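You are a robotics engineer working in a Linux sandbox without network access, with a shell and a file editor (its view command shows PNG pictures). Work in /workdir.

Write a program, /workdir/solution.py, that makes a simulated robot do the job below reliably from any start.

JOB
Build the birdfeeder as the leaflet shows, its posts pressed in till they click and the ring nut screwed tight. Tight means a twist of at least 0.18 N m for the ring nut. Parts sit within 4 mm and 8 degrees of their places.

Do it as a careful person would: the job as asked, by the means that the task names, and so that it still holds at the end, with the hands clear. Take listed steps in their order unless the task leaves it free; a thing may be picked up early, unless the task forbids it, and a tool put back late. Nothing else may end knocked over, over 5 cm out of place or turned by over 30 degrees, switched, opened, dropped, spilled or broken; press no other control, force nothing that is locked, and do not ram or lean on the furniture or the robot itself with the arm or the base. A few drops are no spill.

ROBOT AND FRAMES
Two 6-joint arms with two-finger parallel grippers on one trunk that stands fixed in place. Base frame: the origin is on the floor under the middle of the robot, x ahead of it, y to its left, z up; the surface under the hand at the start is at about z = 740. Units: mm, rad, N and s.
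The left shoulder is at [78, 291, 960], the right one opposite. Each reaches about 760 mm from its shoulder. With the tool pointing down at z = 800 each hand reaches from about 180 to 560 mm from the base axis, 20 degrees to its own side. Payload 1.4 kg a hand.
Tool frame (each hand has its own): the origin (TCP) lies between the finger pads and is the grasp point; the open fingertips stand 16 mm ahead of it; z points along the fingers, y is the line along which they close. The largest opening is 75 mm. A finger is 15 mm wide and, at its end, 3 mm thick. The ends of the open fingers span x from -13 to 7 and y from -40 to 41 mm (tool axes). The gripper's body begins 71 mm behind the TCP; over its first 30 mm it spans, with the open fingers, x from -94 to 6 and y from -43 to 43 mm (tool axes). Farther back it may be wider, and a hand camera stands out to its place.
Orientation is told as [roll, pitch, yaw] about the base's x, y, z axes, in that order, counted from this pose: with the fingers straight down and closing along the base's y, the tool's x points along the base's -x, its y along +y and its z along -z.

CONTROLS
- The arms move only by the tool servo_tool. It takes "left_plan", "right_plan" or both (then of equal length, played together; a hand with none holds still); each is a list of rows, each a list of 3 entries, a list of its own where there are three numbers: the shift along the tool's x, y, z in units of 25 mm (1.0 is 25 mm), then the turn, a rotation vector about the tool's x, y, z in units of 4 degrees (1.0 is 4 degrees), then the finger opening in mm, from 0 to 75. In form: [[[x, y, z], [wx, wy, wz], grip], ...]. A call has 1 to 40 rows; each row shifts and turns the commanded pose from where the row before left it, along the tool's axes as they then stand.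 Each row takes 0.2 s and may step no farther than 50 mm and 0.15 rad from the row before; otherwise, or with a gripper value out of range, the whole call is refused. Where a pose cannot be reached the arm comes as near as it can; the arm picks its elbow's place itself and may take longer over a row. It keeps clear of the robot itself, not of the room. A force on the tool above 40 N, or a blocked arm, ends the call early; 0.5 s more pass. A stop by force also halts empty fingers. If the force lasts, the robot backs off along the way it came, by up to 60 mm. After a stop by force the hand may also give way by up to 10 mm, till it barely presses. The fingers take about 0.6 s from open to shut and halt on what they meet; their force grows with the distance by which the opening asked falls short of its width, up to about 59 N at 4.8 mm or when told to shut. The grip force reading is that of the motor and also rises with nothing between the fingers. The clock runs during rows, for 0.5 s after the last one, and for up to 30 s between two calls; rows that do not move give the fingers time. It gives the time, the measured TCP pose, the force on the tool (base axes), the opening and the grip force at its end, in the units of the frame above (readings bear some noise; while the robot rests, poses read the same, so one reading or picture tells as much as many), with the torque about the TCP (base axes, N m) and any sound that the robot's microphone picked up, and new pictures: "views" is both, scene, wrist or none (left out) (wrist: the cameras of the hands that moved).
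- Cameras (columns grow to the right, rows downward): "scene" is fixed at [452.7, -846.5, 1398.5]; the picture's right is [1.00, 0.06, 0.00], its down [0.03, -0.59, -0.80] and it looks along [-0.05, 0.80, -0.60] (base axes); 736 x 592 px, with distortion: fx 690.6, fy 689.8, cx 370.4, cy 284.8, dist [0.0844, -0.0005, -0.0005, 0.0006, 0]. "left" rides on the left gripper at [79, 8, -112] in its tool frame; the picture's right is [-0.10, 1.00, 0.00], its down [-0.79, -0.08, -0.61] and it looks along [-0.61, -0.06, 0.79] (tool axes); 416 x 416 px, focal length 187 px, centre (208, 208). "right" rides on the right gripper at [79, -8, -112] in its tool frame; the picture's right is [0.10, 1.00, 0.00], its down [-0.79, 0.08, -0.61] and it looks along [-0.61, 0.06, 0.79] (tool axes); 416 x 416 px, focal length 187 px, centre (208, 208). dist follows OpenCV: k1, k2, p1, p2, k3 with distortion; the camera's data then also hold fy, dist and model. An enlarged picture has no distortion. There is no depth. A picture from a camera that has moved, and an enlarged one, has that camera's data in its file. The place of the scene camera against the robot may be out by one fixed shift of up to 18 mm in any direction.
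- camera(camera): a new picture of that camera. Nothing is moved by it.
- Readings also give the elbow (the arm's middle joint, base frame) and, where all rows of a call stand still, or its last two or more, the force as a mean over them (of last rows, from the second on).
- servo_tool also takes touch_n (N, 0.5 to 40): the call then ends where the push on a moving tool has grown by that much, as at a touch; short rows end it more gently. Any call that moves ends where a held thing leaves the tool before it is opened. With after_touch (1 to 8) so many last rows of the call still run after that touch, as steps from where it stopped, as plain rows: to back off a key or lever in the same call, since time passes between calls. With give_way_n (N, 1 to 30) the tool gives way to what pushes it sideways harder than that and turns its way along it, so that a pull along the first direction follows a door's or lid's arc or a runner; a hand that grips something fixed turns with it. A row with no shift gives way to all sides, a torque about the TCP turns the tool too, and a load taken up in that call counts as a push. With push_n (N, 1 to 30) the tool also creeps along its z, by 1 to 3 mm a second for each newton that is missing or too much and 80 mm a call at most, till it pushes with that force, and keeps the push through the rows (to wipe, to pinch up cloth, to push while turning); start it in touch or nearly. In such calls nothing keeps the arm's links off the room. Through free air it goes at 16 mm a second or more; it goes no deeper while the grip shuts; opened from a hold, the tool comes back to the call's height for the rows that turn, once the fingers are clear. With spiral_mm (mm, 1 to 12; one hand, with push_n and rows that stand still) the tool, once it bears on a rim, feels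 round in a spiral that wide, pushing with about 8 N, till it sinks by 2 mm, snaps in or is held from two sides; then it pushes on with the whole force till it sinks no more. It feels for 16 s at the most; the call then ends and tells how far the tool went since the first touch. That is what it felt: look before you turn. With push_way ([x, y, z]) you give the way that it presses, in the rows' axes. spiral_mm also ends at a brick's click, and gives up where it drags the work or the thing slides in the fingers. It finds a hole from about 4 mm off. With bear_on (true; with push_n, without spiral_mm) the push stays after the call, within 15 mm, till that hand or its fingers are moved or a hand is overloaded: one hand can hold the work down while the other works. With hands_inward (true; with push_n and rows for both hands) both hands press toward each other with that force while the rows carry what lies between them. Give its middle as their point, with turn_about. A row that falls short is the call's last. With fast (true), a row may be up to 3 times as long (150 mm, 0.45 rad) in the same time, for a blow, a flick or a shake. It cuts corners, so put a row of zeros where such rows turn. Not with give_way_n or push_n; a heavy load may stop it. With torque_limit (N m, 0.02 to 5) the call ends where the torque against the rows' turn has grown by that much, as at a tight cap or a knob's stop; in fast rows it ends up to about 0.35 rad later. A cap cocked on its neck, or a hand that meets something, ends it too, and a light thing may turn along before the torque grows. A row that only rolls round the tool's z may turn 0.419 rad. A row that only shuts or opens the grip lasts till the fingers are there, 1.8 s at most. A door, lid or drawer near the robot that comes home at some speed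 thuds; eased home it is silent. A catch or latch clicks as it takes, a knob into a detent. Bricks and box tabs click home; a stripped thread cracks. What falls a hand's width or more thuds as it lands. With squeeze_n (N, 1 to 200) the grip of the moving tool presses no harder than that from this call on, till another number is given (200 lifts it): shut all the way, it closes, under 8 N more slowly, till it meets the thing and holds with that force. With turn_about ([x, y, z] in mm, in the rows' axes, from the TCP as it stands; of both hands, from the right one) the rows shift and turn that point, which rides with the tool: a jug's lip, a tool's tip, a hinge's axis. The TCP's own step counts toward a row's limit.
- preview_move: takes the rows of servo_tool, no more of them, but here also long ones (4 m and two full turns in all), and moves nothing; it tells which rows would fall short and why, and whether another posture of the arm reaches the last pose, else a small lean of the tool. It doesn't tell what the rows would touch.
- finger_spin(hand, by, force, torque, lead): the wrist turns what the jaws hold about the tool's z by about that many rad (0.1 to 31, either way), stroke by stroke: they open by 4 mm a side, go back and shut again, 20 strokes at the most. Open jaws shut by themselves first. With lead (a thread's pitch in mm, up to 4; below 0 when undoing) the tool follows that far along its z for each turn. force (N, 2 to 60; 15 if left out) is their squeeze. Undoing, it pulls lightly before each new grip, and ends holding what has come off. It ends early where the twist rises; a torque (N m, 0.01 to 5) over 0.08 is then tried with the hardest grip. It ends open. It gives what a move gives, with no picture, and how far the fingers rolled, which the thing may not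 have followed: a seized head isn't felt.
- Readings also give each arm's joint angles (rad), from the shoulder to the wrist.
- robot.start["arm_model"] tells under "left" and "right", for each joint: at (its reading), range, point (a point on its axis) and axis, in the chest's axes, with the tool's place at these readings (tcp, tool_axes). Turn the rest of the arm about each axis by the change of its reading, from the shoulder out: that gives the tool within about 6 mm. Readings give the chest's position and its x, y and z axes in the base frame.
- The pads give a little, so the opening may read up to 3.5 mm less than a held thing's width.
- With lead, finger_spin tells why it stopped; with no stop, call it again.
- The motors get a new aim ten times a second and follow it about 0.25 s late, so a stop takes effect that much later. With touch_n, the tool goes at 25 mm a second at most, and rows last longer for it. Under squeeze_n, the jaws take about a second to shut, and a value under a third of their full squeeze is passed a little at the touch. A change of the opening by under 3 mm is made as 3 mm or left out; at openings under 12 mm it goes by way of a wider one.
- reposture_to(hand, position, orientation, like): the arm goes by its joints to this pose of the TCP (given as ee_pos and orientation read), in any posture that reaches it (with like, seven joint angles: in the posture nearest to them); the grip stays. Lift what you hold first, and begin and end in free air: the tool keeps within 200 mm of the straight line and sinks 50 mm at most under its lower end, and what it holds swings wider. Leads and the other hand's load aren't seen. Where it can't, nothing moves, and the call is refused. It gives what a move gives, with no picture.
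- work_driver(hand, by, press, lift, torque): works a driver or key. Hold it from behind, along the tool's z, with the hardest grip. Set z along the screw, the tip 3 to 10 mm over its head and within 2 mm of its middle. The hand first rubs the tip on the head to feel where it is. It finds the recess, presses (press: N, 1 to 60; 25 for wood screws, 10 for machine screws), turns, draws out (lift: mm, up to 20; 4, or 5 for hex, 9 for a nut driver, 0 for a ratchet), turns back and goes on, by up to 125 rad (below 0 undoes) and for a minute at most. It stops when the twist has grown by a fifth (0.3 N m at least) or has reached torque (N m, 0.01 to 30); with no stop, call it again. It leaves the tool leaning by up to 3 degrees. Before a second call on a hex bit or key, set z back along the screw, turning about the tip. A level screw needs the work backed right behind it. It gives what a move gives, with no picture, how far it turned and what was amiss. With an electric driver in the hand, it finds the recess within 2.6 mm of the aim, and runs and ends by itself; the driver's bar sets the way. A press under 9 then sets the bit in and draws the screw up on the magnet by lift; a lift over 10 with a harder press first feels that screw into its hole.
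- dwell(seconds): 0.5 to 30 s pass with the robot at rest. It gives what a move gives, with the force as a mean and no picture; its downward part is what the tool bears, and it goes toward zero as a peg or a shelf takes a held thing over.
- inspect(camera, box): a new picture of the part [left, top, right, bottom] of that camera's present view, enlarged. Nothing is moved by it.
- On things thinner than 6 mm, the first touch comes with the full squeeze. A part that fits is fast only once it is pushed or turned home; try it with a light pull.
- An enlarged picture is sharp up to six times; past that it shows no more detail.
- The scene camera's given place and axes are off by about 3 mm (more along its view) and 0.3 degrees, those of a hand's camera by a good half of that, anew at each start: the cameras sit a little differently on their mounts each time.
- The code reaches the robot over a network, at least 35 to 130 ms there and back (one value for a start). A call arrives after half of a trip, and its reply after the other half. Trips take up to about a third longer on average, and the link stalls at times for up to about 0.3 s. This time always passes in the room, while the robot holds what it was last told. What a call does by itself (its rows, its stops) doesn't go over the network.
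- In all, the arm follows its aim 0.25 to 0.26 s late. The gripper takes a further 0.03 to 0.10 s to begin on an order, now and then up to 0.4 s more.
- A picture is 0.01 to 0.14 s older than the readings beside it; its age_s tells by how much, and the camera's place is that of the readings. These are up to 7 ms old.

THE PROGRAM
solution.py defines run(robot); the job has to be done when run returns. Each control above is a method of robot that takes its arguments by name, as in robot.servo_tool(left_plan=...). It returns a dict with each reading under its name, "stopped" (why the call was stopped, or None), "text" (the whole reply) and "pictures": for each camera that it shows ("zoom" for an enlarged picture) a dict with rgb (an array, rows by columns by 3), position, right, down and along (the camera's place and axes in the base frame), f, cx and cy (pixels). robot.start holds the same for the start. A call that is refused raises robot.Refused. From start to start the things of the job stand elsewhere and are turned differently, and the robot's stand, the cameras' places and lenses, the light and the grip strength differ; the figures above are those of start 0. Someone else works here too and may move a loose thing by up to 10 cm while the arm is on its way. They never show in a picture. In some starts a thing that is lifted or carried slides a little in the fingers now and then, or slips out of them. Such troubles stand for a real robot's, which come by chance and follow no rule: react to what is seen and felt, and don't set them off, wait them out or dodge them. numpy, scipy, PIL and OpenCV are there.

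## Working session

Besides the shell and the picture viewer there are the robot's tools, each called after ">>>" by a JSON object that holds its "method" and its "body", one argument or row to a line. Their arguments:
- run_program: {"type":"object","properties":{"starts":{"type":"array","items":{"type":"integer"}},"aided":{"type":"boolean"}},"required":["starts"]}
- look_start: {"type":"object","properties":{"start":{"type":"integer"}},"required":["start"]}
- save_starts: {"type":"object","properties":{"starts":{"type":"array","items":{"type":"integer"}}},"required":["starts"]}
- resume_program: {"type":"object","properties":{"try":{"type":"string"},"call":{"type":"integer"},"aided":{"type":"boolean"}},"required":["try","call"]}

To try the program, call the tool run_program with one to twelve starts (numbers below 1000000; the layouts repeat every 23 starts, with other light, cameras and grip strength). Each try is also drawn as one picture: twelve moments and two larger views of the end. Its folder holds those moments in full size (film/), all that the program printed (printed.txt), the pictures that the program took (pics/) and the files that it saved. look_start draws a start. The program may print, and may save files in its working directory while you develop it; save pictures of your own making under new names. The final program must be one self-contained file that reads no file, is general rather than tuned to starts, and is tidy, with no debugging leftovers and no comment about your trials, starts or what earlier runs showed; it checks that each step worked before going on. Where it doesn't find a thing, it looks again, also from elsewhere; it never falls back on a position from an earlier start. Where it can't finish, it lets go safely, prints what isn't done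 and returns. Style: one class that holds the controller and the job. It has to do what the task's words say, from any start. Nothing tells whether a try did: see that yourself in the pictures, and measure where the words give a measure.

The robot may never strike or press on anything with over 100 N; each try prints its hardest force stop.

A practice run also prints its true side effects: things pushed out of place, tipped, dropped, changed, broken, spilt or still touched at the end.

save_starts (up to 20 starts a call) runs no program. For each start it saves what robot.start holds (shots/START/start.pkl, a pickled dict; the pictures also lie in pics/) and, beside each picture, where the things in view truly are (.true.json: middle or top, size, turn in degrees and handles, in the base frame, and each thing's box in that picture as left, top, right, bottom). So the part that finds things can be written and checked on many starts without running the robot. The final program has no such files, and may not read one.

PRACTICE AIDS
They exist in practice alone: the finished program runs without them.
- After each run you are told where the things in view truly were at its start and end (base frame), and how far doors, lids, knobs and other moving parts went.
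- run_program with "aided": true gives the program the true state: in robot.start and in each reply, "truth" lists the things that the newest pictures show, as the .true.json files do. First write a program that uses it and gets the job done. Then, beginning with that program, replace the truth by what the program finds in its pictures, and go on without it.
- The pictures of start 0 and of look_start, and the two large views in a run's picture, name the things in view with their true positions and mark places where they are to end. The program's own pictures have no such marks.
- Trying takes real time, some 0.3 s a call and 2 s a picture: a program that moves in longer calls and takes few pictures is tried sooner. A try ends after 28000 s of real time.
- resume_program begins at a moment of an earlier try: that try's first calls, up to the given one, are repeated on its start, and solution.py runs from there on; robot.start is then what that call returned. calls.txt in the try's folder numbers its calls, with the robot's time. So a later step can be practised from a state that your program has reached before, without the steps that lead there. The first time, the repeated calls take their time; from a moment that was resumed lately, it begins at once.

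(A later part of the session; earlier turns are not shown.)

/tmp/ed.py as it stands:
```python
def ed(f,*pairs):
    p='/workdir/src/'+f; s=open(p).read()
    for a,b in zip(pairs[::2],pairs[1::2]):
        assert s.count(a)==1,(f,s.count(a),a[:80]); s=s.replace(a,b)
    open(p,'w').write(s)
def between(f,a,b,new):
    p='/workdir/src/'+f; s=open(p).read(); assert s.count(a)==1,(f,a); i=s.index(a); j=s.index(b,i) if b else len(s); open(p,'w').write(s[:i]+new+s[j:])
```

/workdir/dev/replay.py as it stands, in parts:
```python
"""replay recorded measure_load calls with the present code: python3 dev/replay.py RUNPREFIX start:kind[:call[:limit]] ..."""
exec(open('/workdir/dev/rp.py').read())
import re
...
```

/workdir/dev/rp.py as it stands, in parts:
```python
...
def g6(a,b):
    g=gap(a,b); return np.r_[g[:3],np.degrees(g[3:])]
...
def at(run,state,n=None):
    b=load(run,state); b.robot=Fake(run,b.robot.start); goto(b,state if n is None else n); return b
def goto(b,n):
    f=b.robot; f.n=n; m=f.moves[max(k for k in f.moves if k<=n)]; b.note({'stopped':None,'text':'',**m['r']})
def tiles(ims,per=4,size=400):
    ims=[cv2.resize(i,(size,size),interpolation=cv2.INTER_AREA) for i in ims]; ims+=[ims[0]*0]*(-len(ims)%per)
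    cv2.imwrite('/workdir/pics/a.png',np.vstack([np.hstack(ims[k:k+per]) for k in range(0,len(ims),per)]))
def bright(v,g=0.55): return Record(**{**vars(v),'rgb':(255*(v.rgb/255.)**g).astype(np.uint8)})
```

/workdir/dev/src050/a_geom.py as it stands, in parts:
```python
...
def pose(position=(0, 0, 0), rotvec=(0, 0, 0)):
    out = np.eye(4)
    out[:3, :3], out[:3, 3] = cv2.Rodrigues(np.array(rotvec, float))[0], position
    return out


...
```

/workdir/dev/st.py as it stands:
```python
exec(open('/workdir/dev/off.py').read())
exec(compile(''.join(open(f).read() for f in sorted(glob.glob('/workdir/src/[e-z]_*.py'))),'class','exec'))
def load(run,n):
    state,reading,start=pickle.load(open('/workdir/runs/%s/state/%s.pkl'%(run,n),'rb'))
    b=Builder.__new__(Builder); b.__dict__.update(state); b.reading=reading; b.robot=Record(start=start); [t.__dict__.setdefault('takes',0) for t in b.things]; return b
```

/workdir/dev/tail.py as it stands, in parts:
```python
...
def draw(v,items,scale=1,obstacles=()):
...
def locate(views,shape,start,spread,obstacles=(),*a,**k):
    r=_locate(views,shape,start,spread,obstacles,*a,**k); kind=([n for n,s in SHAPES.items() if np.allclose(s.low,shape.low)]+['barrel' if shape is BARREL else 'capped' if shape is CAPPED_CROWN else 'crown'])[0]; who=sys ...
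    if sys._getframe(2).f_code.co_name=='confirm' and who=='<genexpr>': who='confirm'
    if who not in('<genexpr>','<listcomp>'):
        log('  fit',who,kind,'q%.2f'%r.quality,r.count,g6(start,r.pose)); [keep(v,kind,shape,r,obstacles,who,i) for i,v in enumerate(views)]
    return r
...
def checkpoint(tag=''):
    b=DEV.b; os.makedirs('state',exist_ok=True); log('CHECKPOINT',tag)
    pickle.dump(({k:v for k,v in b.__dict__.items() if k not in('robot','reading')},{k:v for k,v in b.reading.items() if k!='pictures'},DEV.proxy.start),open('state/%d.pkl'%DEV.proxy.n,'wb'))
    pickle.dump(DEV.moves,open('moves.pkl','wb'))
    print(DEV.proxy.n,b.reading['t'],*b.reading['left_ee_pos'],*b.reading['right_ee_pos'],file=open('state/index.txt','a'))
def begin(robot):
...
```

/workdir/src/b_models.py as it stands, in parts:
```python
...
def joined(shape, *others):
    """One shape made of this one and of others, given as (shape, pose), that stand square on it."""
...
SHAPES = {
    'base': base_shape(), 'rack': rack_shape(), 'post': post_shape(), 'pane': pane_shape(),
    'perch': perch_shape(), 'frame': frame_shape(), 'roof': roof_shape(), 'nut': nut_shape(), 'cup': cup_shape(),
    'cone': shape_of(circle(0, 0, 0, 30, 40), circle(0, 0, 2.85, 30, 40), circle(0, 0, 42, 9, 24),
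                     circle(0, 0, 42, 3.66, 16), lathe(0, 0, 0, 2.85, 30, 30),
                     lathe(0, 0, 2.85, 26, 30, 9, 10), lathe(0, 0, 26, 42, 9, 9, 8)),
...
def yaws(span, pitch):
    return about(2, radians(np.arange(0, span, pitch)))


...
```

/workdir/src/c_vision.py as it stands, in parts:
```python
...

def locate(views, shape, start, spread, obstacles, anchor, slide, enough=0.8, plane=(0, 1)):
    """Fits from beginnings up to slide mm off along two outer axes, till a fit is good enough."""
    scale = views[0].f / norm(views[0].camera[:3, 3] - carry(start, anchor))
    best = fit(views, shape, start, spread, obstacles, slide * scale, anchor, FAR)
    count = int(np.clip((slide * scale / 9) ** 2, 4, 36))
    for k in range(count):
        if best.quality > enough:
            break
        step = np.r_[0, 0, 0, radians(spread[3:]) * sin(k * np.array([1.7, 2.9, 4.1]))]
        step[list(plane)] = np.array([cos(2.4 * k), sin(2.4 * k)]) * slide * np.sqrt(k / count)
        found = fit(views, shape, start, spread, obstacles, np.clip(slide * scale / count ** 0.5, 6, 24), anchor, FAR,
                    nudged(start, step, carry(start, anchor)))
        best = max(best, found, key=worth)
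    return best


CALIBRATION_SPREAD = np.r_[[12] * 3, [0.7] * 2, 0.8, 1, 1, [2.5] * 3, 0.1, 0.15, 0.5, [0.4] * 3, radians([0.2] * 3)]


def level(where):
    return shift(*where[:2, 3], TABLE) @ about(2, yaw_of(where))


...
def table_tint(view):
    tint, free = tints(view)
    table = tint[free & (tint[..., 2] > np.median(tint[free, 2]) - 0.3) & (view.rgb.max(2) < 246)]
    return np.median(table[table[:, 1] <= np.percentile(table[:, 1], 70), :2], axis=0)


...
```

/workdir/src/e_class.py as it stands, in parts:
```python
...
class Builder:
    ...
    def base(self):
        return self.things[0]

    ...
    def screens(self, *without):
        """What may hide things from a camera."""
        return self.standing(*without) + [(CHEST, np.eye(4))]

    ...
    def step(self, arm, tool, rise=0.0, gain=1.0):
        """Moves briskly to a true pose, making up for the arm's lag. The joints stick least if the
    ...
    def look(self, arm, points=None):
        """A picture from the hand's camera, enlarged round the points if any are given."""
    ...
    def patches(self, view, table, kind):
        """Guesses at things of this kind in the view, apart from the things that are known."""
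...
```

```bash
cd /workdir; cat dev/off.py | head -60; ls runs/059_start27/state; cat runs/059_start27/printed.txt | tail -20 | cut -c1-200; sed -n 1,3p runs/059_start27/calls.txt; awk '$1>=893 && $1<=918' runs/059_start27/calls.txt | cut -c1-220
```

```text
import sys,json,glob,time,pickle
for f in sorted(glob.glob('/workdir/src/[a-d]_*.py')): exec(compile(open(f).read(),f,'exec'))
SIDE={'left':1,'right':-1}
np.set_printoptions(precision=2,suppress=True,linewidth=170)
def truth(k):
    T={}
    for f in sorted(glob.glob(f'/workdir/shots/{k}/pics/*.true.json')):
        for t in json.load(open(f))['things']: T[(t['name'],tuple(t['centre']))]=t
    return from_truth(T.values())
def from_truth(L):
    W=[]
    for t in L:
        kind=t['name'].split()[-1]; x,y,_=t['centre']; a=radians(t['yaw'])
        if kind=='post':
            rack=shift(x,y,TABLE)@about(2,a+pi/2)@shift(0,-105); W.append(('rack',rack))
            for kk in RACK_PLACES: W+=[(kk,rack@p) for p in RACK_PLACES[kk]]
        elif kind!='pane' and kind in SHAPES: W.append((kind,shift(x,y,TABLE)@about(2,a)))
    return W
def ty(T):
    z=T[:3,2]; y=T[:3,1]; yaw=np.arctan2(-y[0],y[1]); return '%d/%d'%(np.degrees(yaw),np.degrees(np.arctan2(z[0]*cos(yaw)+z[1]*sin(yaw),-z[2])))
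def draw(v,items,scale=2,obstacles=()):
    im=cv2.resize(v.rgb[...,::-1],None,fx=scale,fy=scale,interpolation=cv2.INTER_CUBIC)
    for sh,T in items:
        P,uv,n=samples(v,sh,T,obstacles)
        if not len(P): continue
        d,w=nearest_edges(v,uv,n,2)
        for p,dd,ww in zip((uv+0.5)*scale-0.5,d,w):
            cv2.circle(im,tuple(np.round(p*16).astype(int).tolist()),18,(255,255,0) if abs(dd)<1.2 and ww>0.2 else (255,0,255),-1,cv2.LINE_AA,4)
    return im
def campose(p):
    T=np.eye(4); T[:3,:3]=Rotation.from_matrix(np.array([p['right'],p['down'],p['along']],float).T).as_matrix(); T[:3,3]=p['position']; return T
def toolpose(r,h):
    T=np.eye(4); T[:3,:3]=Rotation.from_euler('xyz',r[h+'_orientation']).as_matrix(); T[:3,3]=r[h+'_ee_pos']; return T@about(1,pi)
sys.path.insert(0,'/workdir'); from mont import mont
NOB=np.zeros((0,4))
def start_views(k):
    s=pickle.load(open(f'/workdir/shots/{k}/start.pkl','rb')); out=[]
    for h in SIDE:
        p=s['pictures'][h]; v=view_of(p,campose(p),placed_balls(toolpose(s,h),hand_balls(SIDE[h],75))); v.hand=h; v.mount=inv(toolpose(s,h))@v.camera; v.k=k
        v.truth=json.load(open(f'/workdir/shots/{k}/pics/000_{h}.true.json'))['things']; out.append(v)
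    return out
SHOTS=sorted(int(f.split('/')[-1]) for f in glob.glob('/workdir/shots/*'))
def bundle(fn,par,obs,free=None,iters=3,reach=2.5,spread=(50,50,50,30,30,30),sd=5):
    """obs: list of [views,T]; refines dims and poses"""
    par=dict(par); keys=free or list(par); p0=np.array([par[k] for k in keys],float); T0=[o[1] for o in obs]; Wp=1/np.r_[spread[:3],radians(spread[3:])]
    for it in range(iters):
        sh=fn(**par); data=[]
        for k,(vs,T) in enumerate(obs):
            for v in vs:
                P,uv,n=samples(v,sh,T)
                if len(P)<3: continue
                allp=outline(sh,carry(inv(T),v.camera[:3,3]))[0]; idx=norm(P[:,None]-allp,axis=2).argmin(1)
                d,w=nearest_edges(v,uv,n,reach); data.append((k,v,idx,uv+d[:,None]*n,n,w))
        def res(p,xs):
            s=fn(**{**par,**dict(zip(keys,p))}); out=[]
            for k,v,idx,tg,n,w in data:
                T=nudged(obs[k][1],xs[k],obs[k][1][:3,3]); P=outline(s,carry(inv(T),v.camera[:3,3]))[0][idx]
                out.append(((tg-pixels(v,carry(T,P)))*n).sum(1))
            return np.concatenate(out)
        p=np.array([par[k] for k in keys],float); xs=np.zeros((len(obs),6)); W=np.concatenate([d[5] for d in data]); own=np.concatenate([[d[0]]*len(d[2]) for d in data])
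1010.pkl
1116.pkl
1221.pkl
1229.pkl
1245.pkl
1275.pkl
1278.pkl
1302.pkl
1332.pkl
1356.pkl
1374.pkl
1398.pkl
1407.pkl
1419.pkl
1444.pkl
1465.pkl
1486.pkl
1500.pkl
1502.pkl
1504.pkl
1506.pkl
1508.pkl
1510.pkl
1512.pkl
515.pkl
538.pkl
559.pkl
585.pkl
607.pkl
622.pkl
636.pkl
673.pkl
688.pkl
703.pkl
723.pkl
734.pkl
755.pkl
773.pkl
796.pkl
808.pkl
829.pkl
841.pkl
862.pkl
883.pkl
896.pkl
916.pkl
index.txt
Setback: the right hand met something.
Setback: the perch does not sit well.
Setback: the right arm was stopped on its way.
Setback: the base was not where it had been.
Setback: the base was not where it had been.
Setback: the base was not where it had been.
Setback: the perch was not where it had been.
Setback: the right arm was stopped on its way.
Setback: the base was not where it had been.
Setback: the frame does not sit well.
Setback: the roof did not come up with the hand.
Setback: the roof does not sit well.
Setback: the washer cannot be brought to its place.
Setback: the washer cannot be brought to its place.
Setback: the washer cannot be brought to its place.
Setback: the washer cannot be brought to its place.
Setback: the washer cannot be brought to its place.
Setback: the washer cannot be brought to its place.
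Setback: the washer cannot be brought to its place.
Not done: a perch may not sit well in its place; 1 of the parts "washer" not put in; 1 of the parts "nut" not put in; the ring nut is not screwed tight.
1 2.6 s servo_tool
2 2.7 s inspect
3 6.1 s servo_tool
893 1327.3 s servo_tool
894 1328.7 s servo_tool
895 1329.7 s servo_tool
896 1332.8 s servo_tool
897 1332.9 s camera
898 1333.0 s camera
899 1337.6 s servo_tool
900 1341.0 s servo_tool
901 1341.1 s camera
902 1341.5 s inspect
903 1345.4 s servo_tool
904 1350.4 s servo_tool
905 1350.5 s inspect
906 1352.3 s servo_tool
907 1353.1 s servo_tool
908 1353.2 s inspect
909 1354.8 s servo_tool
910 1355.5 s servo_tool
911 1356.5 s servo_tool
912 1357.5 s servo_tool
913 1358.8 s servo_tool
914 1359.8 s servo_tool
915 1362.8 s servo_tool
916 1362.9 s inspect
917 1364.1 s camera
918 1364.2 s camera
```

```bash
cd /workdir; cat > /tmp/t8.py <<'E'
exec(open('/workdir/dev/rp.py').read())
run='059_start27'
b=at(run,896)
ims=[]
def lk(n,arm):
    goto(b,n-1); v=b.look(arm); return v
L,R=b.arms
items=[(SHAPES[t.kind],t.pose) for t in b.things if t.holder is b.base or t is b.base or t.kind=='rack']
for n,a in ((897,L),(898,R),(901,L),(902,L),(905,R),(908,R),(916,R),(920,L)):
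    v=lk(n,a); im=draw(bright(v,.8),items,scale=2); cv2.putText(im,str(n),(5,45),0,1.5,(0,0,255),2); ims.append(im)
tiles(ims,4,480)
mv=pickle.load(open('/workdir/runs/%s/moves.pkl'%run,'rb'))
for m in mv:
    if 893<=m['n']<=915: print(m['n'],{k:m['r'][k] for k in ('right_ee_pos','right_contact_force','right_width')},m['r'].get('stopped'),m['r'].get('heard'))
E
python3 /tmp/t8.py
```

```text
893 {'right_ee_pos': [207.5, -197.8, 786.1], 'right_contact_force': [-0.7, 0.8, 0.8], 'right_width': 11.2} None None
894 {'right_ee_pos': [207.6, -197.8, 803.6], 'right_contact_force': [-0.4, 0.0, -1.9], 'right_width': 11.2} None None
895 {'right_ee_pos': [206.7, -198.4, 834.4], 'right_contact_force': [0.5, 0.0, -1.0], 'right_width': 11.2} None None
896 {'right_ee_pos': [345.8, 2.9, 860.9], 'right_contact_force': [-1.7, -0.9, 0.2], 'right_width': 0.0} stopped in row 8 (right hand): the held thing left the tool; the commanded pose is now the measured one thud
899 {'right_ee_pos': [249.9, -441.5, 1033.7], 'right_contact_force': [-1.5, 1.9, -1.6], 'right_width': 0.0} None None
900 {'right_ee_pos': [250.0, -441.5, 1033.8], 'right_contact_force': [-2.1, 1.1, -2.1], 'right_width': 0.0} None None
903 {'right_ee_pos': [250.0, -441.6, 1033.9], 'right_contact_force': [-0.9, 0.6, -1.1], 'right_width': 0.0} None None
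904 {'right_ee_pos': [385.5, -43.5, 835.7], 'right_contact_force': [-4.7, -3.3, 1.2], 'right_width': 24.8} None None
906 {'right_ee_pos': [391.7, -47.1, 813.8], 'right_contact_force': [-1.3, 0.3, 0.5], 'right_width': 24.8} None None
907 {'right_ee_pos': [392.9, -47.8, 805.2], 'right_contact_force': [0.5, 0.5, 1.6], 'right_width': 24.8} None None
909 {'right_ee_pos': [393.8, -48.0, 795.0], 'right_contact_force': [0.5, -0.6, 1.5], 'right_width': 24.8} None None
910 {'right_ee_pos': [392.7, -48.4, 784.7], 'right_contact_force': [-4.0, -2.5, 1.0], 'right_width': 24.8} None None
911 {'right_ee_pos': [393.5, -47.4, 784.8], 'right_contact_force': [-1.3, -1.2, -0.3], 'right_width': 10.4} None None
912 {'right_ee_pos': [393.5, -47.4, 784.8], 'right_contact_force': [-1.0, 0.2, 0.1], 'right_width': 10.4} None None
913 {'right_ee_pos': [392.3, -47.7, 800.8], 'right_contact_force': [0.4, -0.1, -2.0], 'right_width': 10.4} None None
914 {'right_ee_pos': [393.5, -47.6, 833.0], 'right_contact_force': [0.1, 0.6, -2.5], 'right_width': 10.4} None None
915 {'right_ee_pos': [340.8, 113.4, 829.7], 'right_contact_force': [-0.7, -3.6, 0.5], 'right_width': 10.4} None None
```

View /workdir/pics/a.png

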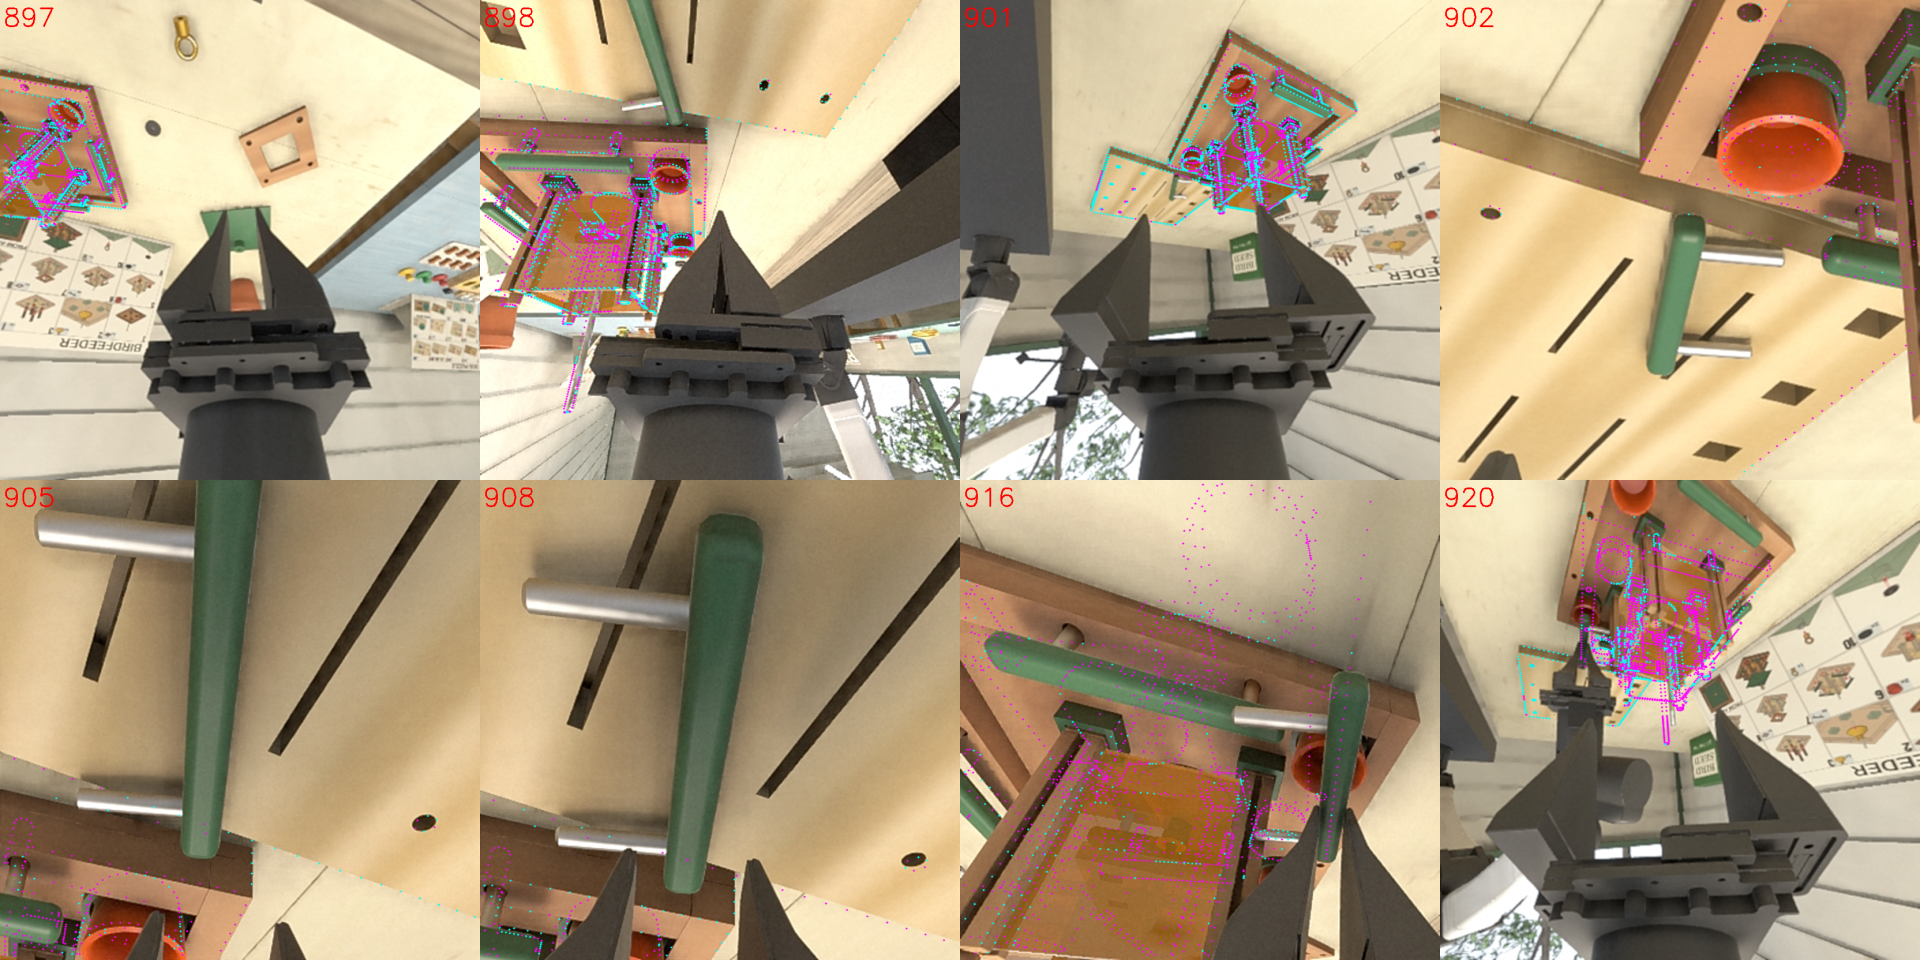

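```bash
cd /workdir; ls runs | awk -F_ '{print $1}' | uniq -c | tail -22 | tr '\n' ';'; echo; for f in runs/04*/log.txt runs/050*/log.txt; do awk -v f=$f '/install (cone|post|pane|cup|perch|frame|roof|washer|nut)/{k=$NF} /\] (take|line_up|enter|lower|press|set_down|screw|hand_over) *$/{s=$4} /left the tool/{ if (s!="screw") print f,$1,k,s }' $f; done | sed 's/runs.//;s/.log.txt//' | head -70
```

```text
      1 038;      1 039;      1 040;      1 041;      1 042;      1 043;      1 044;      1 045;      1 046;      6 047;     12 048;     12 049;     12 050;      1 051;      1 052;      1 053;      1 054;      1 055;      1 056;      1 057;      1 058;      1 059;
047_start6 [846 nut lower
047_start6 [900 nut lower
047_start6 [912 nut lower
048_start0 [852 nut enter
048_start11 [830 nut take
048_start4 [1053 nut lower
048_start4 [1077 nut lower
048_start4 [1083 nut lower
048_start4 [1095 nut lower
048_start6 [959 nut lower
048_start6 [965 nut lower
048_start6 [988 nut lower
048_start6 [1000 nut lower
048_start7 [893 nut lower
048_start7 [970 nut lower
049_start10 [531 perch take
049_start10 [778 nut take
049_start4 [981 nut lower
049_start4 [1074 nut lower
049_start4 [1085 nut lower
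050_start24 [935 nut lower
050_start26 [601 cup enter
050_start27 [847 nut line_up
050_start27 [977 nut lower
050_start27 [983 nut lower
050_start27 [1001 nut lower
050_start27 [1013 nut lower
050_start27 [1019 nut lower
050_start28 [939 nut lower
050_start29 [1078 nut lower
050_start29 [1084 nut lower
050_start29 [1090 nut lower
050_start29 [1096 nut lower
050_start29 [1102 nut lower
050_start30 [1017 nut lower
050_start33 [1030 nut lower
050_start34 [1000 nut lower
```

```bash
cd /workdir; awk -F'[][ ]' '$2>=928 && $2<=1012' runs/059_start27/log.txt | cut -c1-170 | grep -v "glide<" | head -50; cat > /tmp/t8.py <<'E'
exec(open('/workdir/dev/rp.py').read())
run='059_start27'
b=at(run,916)
L,R=b.arms
parts=[t for t in b.things if t.holder is b.base]
def full(kinds): return joined(SHAPES['base'],*((SHAPES[t.kind],inv(b.base.pose)@t.pose) for t in parts if t.kind in kinds))
ims=[]
for n in (920,924,926,928):
    goto(b,n-1); v=b.look(L)
    scr=b.screens(b.base,*parts)
    for kinds in (('post',),('post','cone','pane','cup','perch')):
        sh=full(kinds); t=time.time()
        f=locate([v],sh,level(b.base.pose),(40,40,4,1.3,1.3,12),scr,sh.middle,110,0.72)
        print(n,len(kinds),'q%.2f'%f.quality,f.count,g6(b.base.pose,f.pose),'%.1fs'%(time.time()-t))
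    ims.append(draw(bright(v,.8),[(sh,f.pose)],2,scr))
tiles(ims,4,480)
E
python3 /tmp/t8.py
```

```text
[928 1398s 2041w]   fit find_base base q0.42 360 [-14.43  54.71  -2.65   0.16   0.08  -6.89]
[928 1398s 2041w] strayed base
[928 1398s 2041w] search ['base'] 
[929 1406s 2051w] scan left ['base']
[931 1406s 2073w]   identify base no s0.67/0.67 q0.43 493 [430.2 201.6 740.3   1.7  -0.6  -5.3]
[932 1428s 2103w] scan left ['base']
[934 1428s 2127w]   identify base no s0.59/0.70 q0.70 791 [430.7 200.7 739.7   0.2  -0.1 -95.6]
[935 1452s 2158w] scan left ['base']
[937 1452s 2160w]   identify base no s0.34/0.33 q0.16 154 [468.  185.8 744.2   0.5  -1.4  52.5]
[938 1455s 2164w] scan left ['base']
[940 1455s 2167w]   identify base no s0.46/0.48 q0.26 258 [448.3 198.8 738.8   0.   -0.1 154.1]
[941 1459s 2171w] scan left ['base']
[943 1459s 2174w]   identify base no s0.38/0.40 q0.41 317 [427.8 201.8 738.7   0.    0.1  -2.3]
[944 1462s 2179w] scan left ['base']
[946 1466s 2184w] scan left ['base']
[948 1466s 2204w]   identify base no s0.54/0.55 q0.69 599 [431.6 201.  739.8   0.1  -0.1 -95.6]
[949 1486s 2231w] scan left ['base']
[951 1486s 2246w]   identify base no s0.55/0.53 q0.24 245 [474.1 200.3 728.    0.5  -0.5 -42.1]
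[952 1502s 2265w] scan left ['base']
[954 1502s 2281w]   identify base no s0.53/0.54 q0.23 221 [449.9 130.5 729.1  -0.7  -0.2  27.6]
[955 1518s 2302w] scan left ['base']
[957 1518s 2305w]   identify base no s0.47/0.48 q0.17 134 [ 465.   181.   738.3    0.5    1.3 -135.1]
[958 1523s 2311w] scan left ['base']
[960 1528s 2320w] scan left ['base']
[962 1528s 2322w]   identify base no s0.33/0.37 q0.68 366 [430.  201.  737.3  -0.1   0.4 -95.6]
[963 1532s 2327w] scan left ['base']
[965 1535s 2331w] scan left ['base']
[967 1542s 2341w] scan left ['base']
[969 1548s 2349w] scan left ['base']
[971 1552s 2355w] scan left ['base']
[973 1552s 2373w]   identify base no s0.49/0.54 q0.21 196 [463.8 198.7 741.9  -0.6  -2.   54.2]
[974 1574s 2399w] scan left ['base']
[976 1574s 2402w]   identify base no s0.44/0.39 q0.20 174 [407.5 181.4 744.8  -2.   -0.5 -33.6]
[977 1580s 2409w] scan left ['base']
[979 1580s 2412w]   identify base no s0.35/0.35 q0.16 161 [459.7 192.4 730.7   0.7   2.5  51.7]
[980 1585s 2419w] scan left ['base']
[982 1585s 2421w]   identify base no s0.49/0.46 q0.18 181 [ 425.1  171.5  732.9    1.4    0.6 -131.2]
[983 1591s 2429w] scan left ['base']
[985 1591s 2451w]   identify base no s0.53/0.56 q0.18 153 [441.4 154.8 736.9   1.2   0.3 145. ]
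[986 1591s 2492w]   identify base no s0.31/0.56 q0.19 173 [ 415.8  150.   748.4   -2.7    0.4 -126.7]
[987 1629s 2514w] scan left ['base']
[989 1633s 2520w] scan left ['base']
[991 1633s 2541w]   identify base no s0.63/0.64 q0.63 629 [431.4 198.6 738.9   0.2  -0.1 -95.7]
[992 1656s 2570w] scan left ['base']
[994 1656s 2572w]   identify base no s0.41/0.40 q0.16 166 [508.9 197.6 736.8  -2.4  -0.3 105.4]
[995 1660s 2577w] scan left ['base']
[997 1660s 2580w]   identify base no s0.48/0.42 q0.16 139 [ 474.4  155.5  750.2    0.1   -1.7 -142.9]
[998 1665s 2587w] scan left ['base']
[1000 1673s 2598w] scan left ['base']
[1002 1678s 2606w] scan left ['base']
920 1 q0.41 454 [-14.81  46.57  -1.37   0.05  -0.19  -8.33] 5.2s
920 5 q0.51 607 [-16.39  52.95  -0.3    0.11  -0.72  -9.65] 8.9s
924 1 q0.41 428 [-20.77  65.9   -0.53   0.02  -0.03 -12.04] 4.3s
924 5 q0.44 513 [-19.22  68.84   0.67   0.16  -0.33 -13.64] 7.5s
926 1 q0.38 423 [ 34.9   67.47   1.42  -0.3    0.05 -11.7 ] 5.0s
926 5 q0.81 1022 [-20.48  57.47   0.67   0.08  -0.24 -13.44] 1.7s
928 1 q0.35 379 [73.66 57.01  1.11  0.15  0.16 -3.66] 5.0s
928 5 q0.47 569 [-18.62  55.71   0.08   0.3    0.05  -9.98] 7.9s
```

View /workdir/pics/a.png

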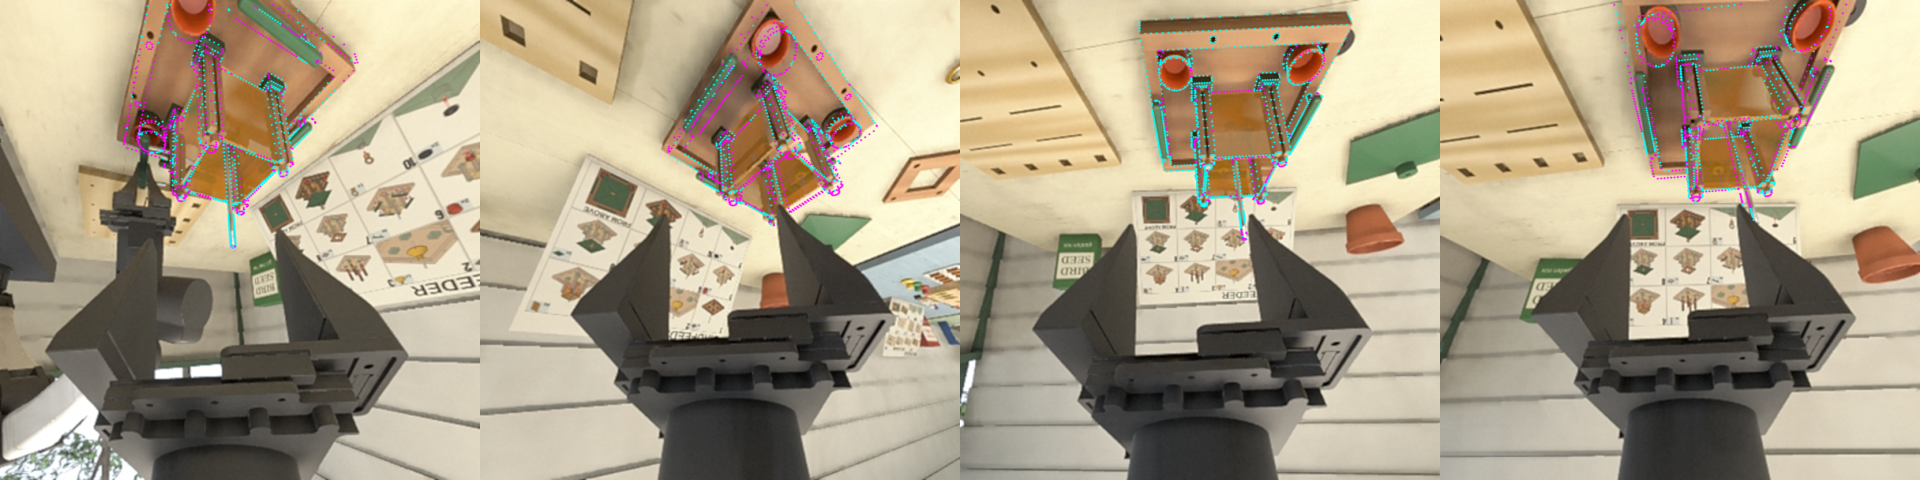

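```bash
cd /workdir; cp -r src dev/src059; cat > /tmp/e.py <<'E'
exec(open('/workdir/dev/ed.py').read())
ed('c_vision.py','''def locate(views, shape, start, spread, obstacles, anchor, slide, enough=0.8, plane=(0, 1)):
    """Fits from beginnings up to slide mm off along two outer axes, till a fit is good enough."""''',
'''def locate(views, shape, start, spread, obstacles, anchor, slide, enough=0.8):
    """Fits from beginnings up to slide mm to the sides, till a fit is good enough. A wide search is
    followed by a narrow one."""''',
'''        step[list(plane)] = np''','''        step[:2] = np''',
'''        best = max(best, found, key=worth)
    return best
''','''        best = max(best, found, key=worth)
    if slide > 30 and 0.3 < best.quality <= enough:
        spread = np.multiply(spread, (1, 1, 1, 1, 1, 0.5))
        return max(best, locate(views, shape, best.pose, spread, obstacles, anchor, 20, enough), key=worth)
    return best
''')
E
python3 /tmp/e.py; grep -n "plane" src/*.py; sed -i "s/for kinds in (('post',),('post','cone','pane','cup','perch')):/for kinds in (('post','cone','pane','cup','perch'),):/" /tmp/t8.py; cat >> /tmp/t8.py <<'E'
b.base.lost=True
for n in (931,934,937,940,943,948,951,954,962,991):
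    goto(b,n-1); v=b.look(L); L.table=table_tint(v) if n==931 else L.table
    for name,sh in (('posts',full(('post',))),('all',full(('post','cone','pane','cup','perch')))):
        b.expected=lambda kind:sh
        goto(b,n-2); L.table=table_tint(b.look(L)); b.glimpses=[]
        pat=b.patches(v,L.table,'base'); t=time.time()
        if not pat: print(n,'none'); continue
        starts=pat[0][0].pose@yaws(360,90)
        f=max((locate([v],sh,s,(12,12,10,3,3,8),b.screens(),sh.middle,45) for s in starts),key=lambda r:r.count*r.quality**2)
        print(n,name,'s%.2f q%.2f'%(pat[0][0].score,f.quality),f.count,g6(b.base.pose,pat[0][0].pose)[[0,1,5]],g6(b.base.pose,f.pose),'%.1fs'%(time.time()-t))
E
python3 /tmp/t8.py
```

```text
920 5 q0.77 896 [-19.98  55.6   -0.04  -0.14  -0.39 -13.56] 8.3s
924 5 q0.73 882 [-20.33  57.11   0.52   0.15  -0.19 -13.53] 7.5s
926 5 q0.81 1022 [-20.48  57.47   0.67   0.08  -0.24 -13.44] 1.6s
928 5 q0.76 920 [-20.65  58.46   0.3    0.14  -0.02 -13.28] 7.7s
931 posts s0.67 q0.69 789 [-16.11  55.04  82.27] [-20.87  56.18   0.31  -0.13  -0.17 -13.64] 22.8s
931 all s0.74 q0.77 948 [-22.65  54.72 163.27] [-21.    56.16   0.53  -0.13  -0.13 -13.63] 36.5s
934 posts s0.70 q0.70 793 [-17.07  57.37 163.27] [-19.86  58.85   0.27   0.06  -0.19 -13.37] 23.9s
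934 all s0.76 q0.78 937 [-20.95  57.26 163.27] [-19.99  58.84   0.45   0.07  -0.16 -13.35] 46.7s
937 posts s0.33 q0.23 234 [ 23.34  46.65 136.27] [ 22.98  15.78   0.99  -0.9   -1.4  129.16] 14.5s
937 all s0.33 q0.35 300 [ 12.77  43.6  145.27] [-17.55  62.08   2.52  -0.95  -2.09 -21.14] 29.0s
940 posts s0.48 q0.29 248 [  1.28  55.66 145.27] [ -23.79   55.33    2.56    2.61   -4.09 -118.97] 17.7s
940 all s0.48 q0.33 390 [ -2.12  54.31 145.27] [-18.62  59.21  -2.54  -0.8    1.18 -33.98] 30.5s
943 posts s0.40 q0.73 530 [-21.47  55.67  82.27] [ -20.47   56.39   -0.03   -0.07   -0.06 -103.56] 23.0s
943 all s0.43 q0.79 754 [-23.37  52.62 163.27] [-20.59  56.32   0.12  -0.23  -0.01 -13.58] 40.0s
948 posts s0.55 q0.69 599 [-15.56  63.36  82.27] [-18.98  59.15   0.4   -0.02  -0.17 -13.31] 23.8s
948 all s0.61 q0.81 761 [-20.46  61.24  82.27] [-19.13  59.26   0.77   0.08  -0.2  -13.22] 28.9s
951 posts s0.53 q0.24 245 [ 20.89  62.66 127.27] [ 23.49  58.45 -11.45   0.03  -0.67  40.17] 10.9s
951 all s0.78 q0.83 945 [-22.21  54.71 163.27] [-19.81  57.19   0.49   0.1   -0.25 -13.44] 15.5s
954 posts s0.54 q0.23 221 [  8.     6.89 109.27] [ -0.72 -11.35 -10.33  -0.82   0.32 109.84] 12.7s
954 all s0.60 q0.74 826 [-19.13  67.01 154.27] [-20.07  57.63   0.06  -0.    -0.1  -13.4 ] 32.6s
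962 posts s0.37 q0.68 367 [-16.01  54.77 163.27] [-20.55  59.19  -2.12   0.16   0.28 -13.37] 15.5s
962 all s0.38 q0.80 552 [-17.88  59.09 163.27] [-20.8   59.57  -1.41   0.38   0.32 -13.36] 37.2s
991 posts s0.64 q0.63 629 [-17.27  51.21 163.27] [-19.16  56.76  -0.52   0.02  -0.21 -13.47] 26.6s
991 all s0.68 q0.76 842 [-19.44  53.93 163.27] [-19.17  57.05   0.34  -0.09  -0.25 -13.44] 44.6s
```

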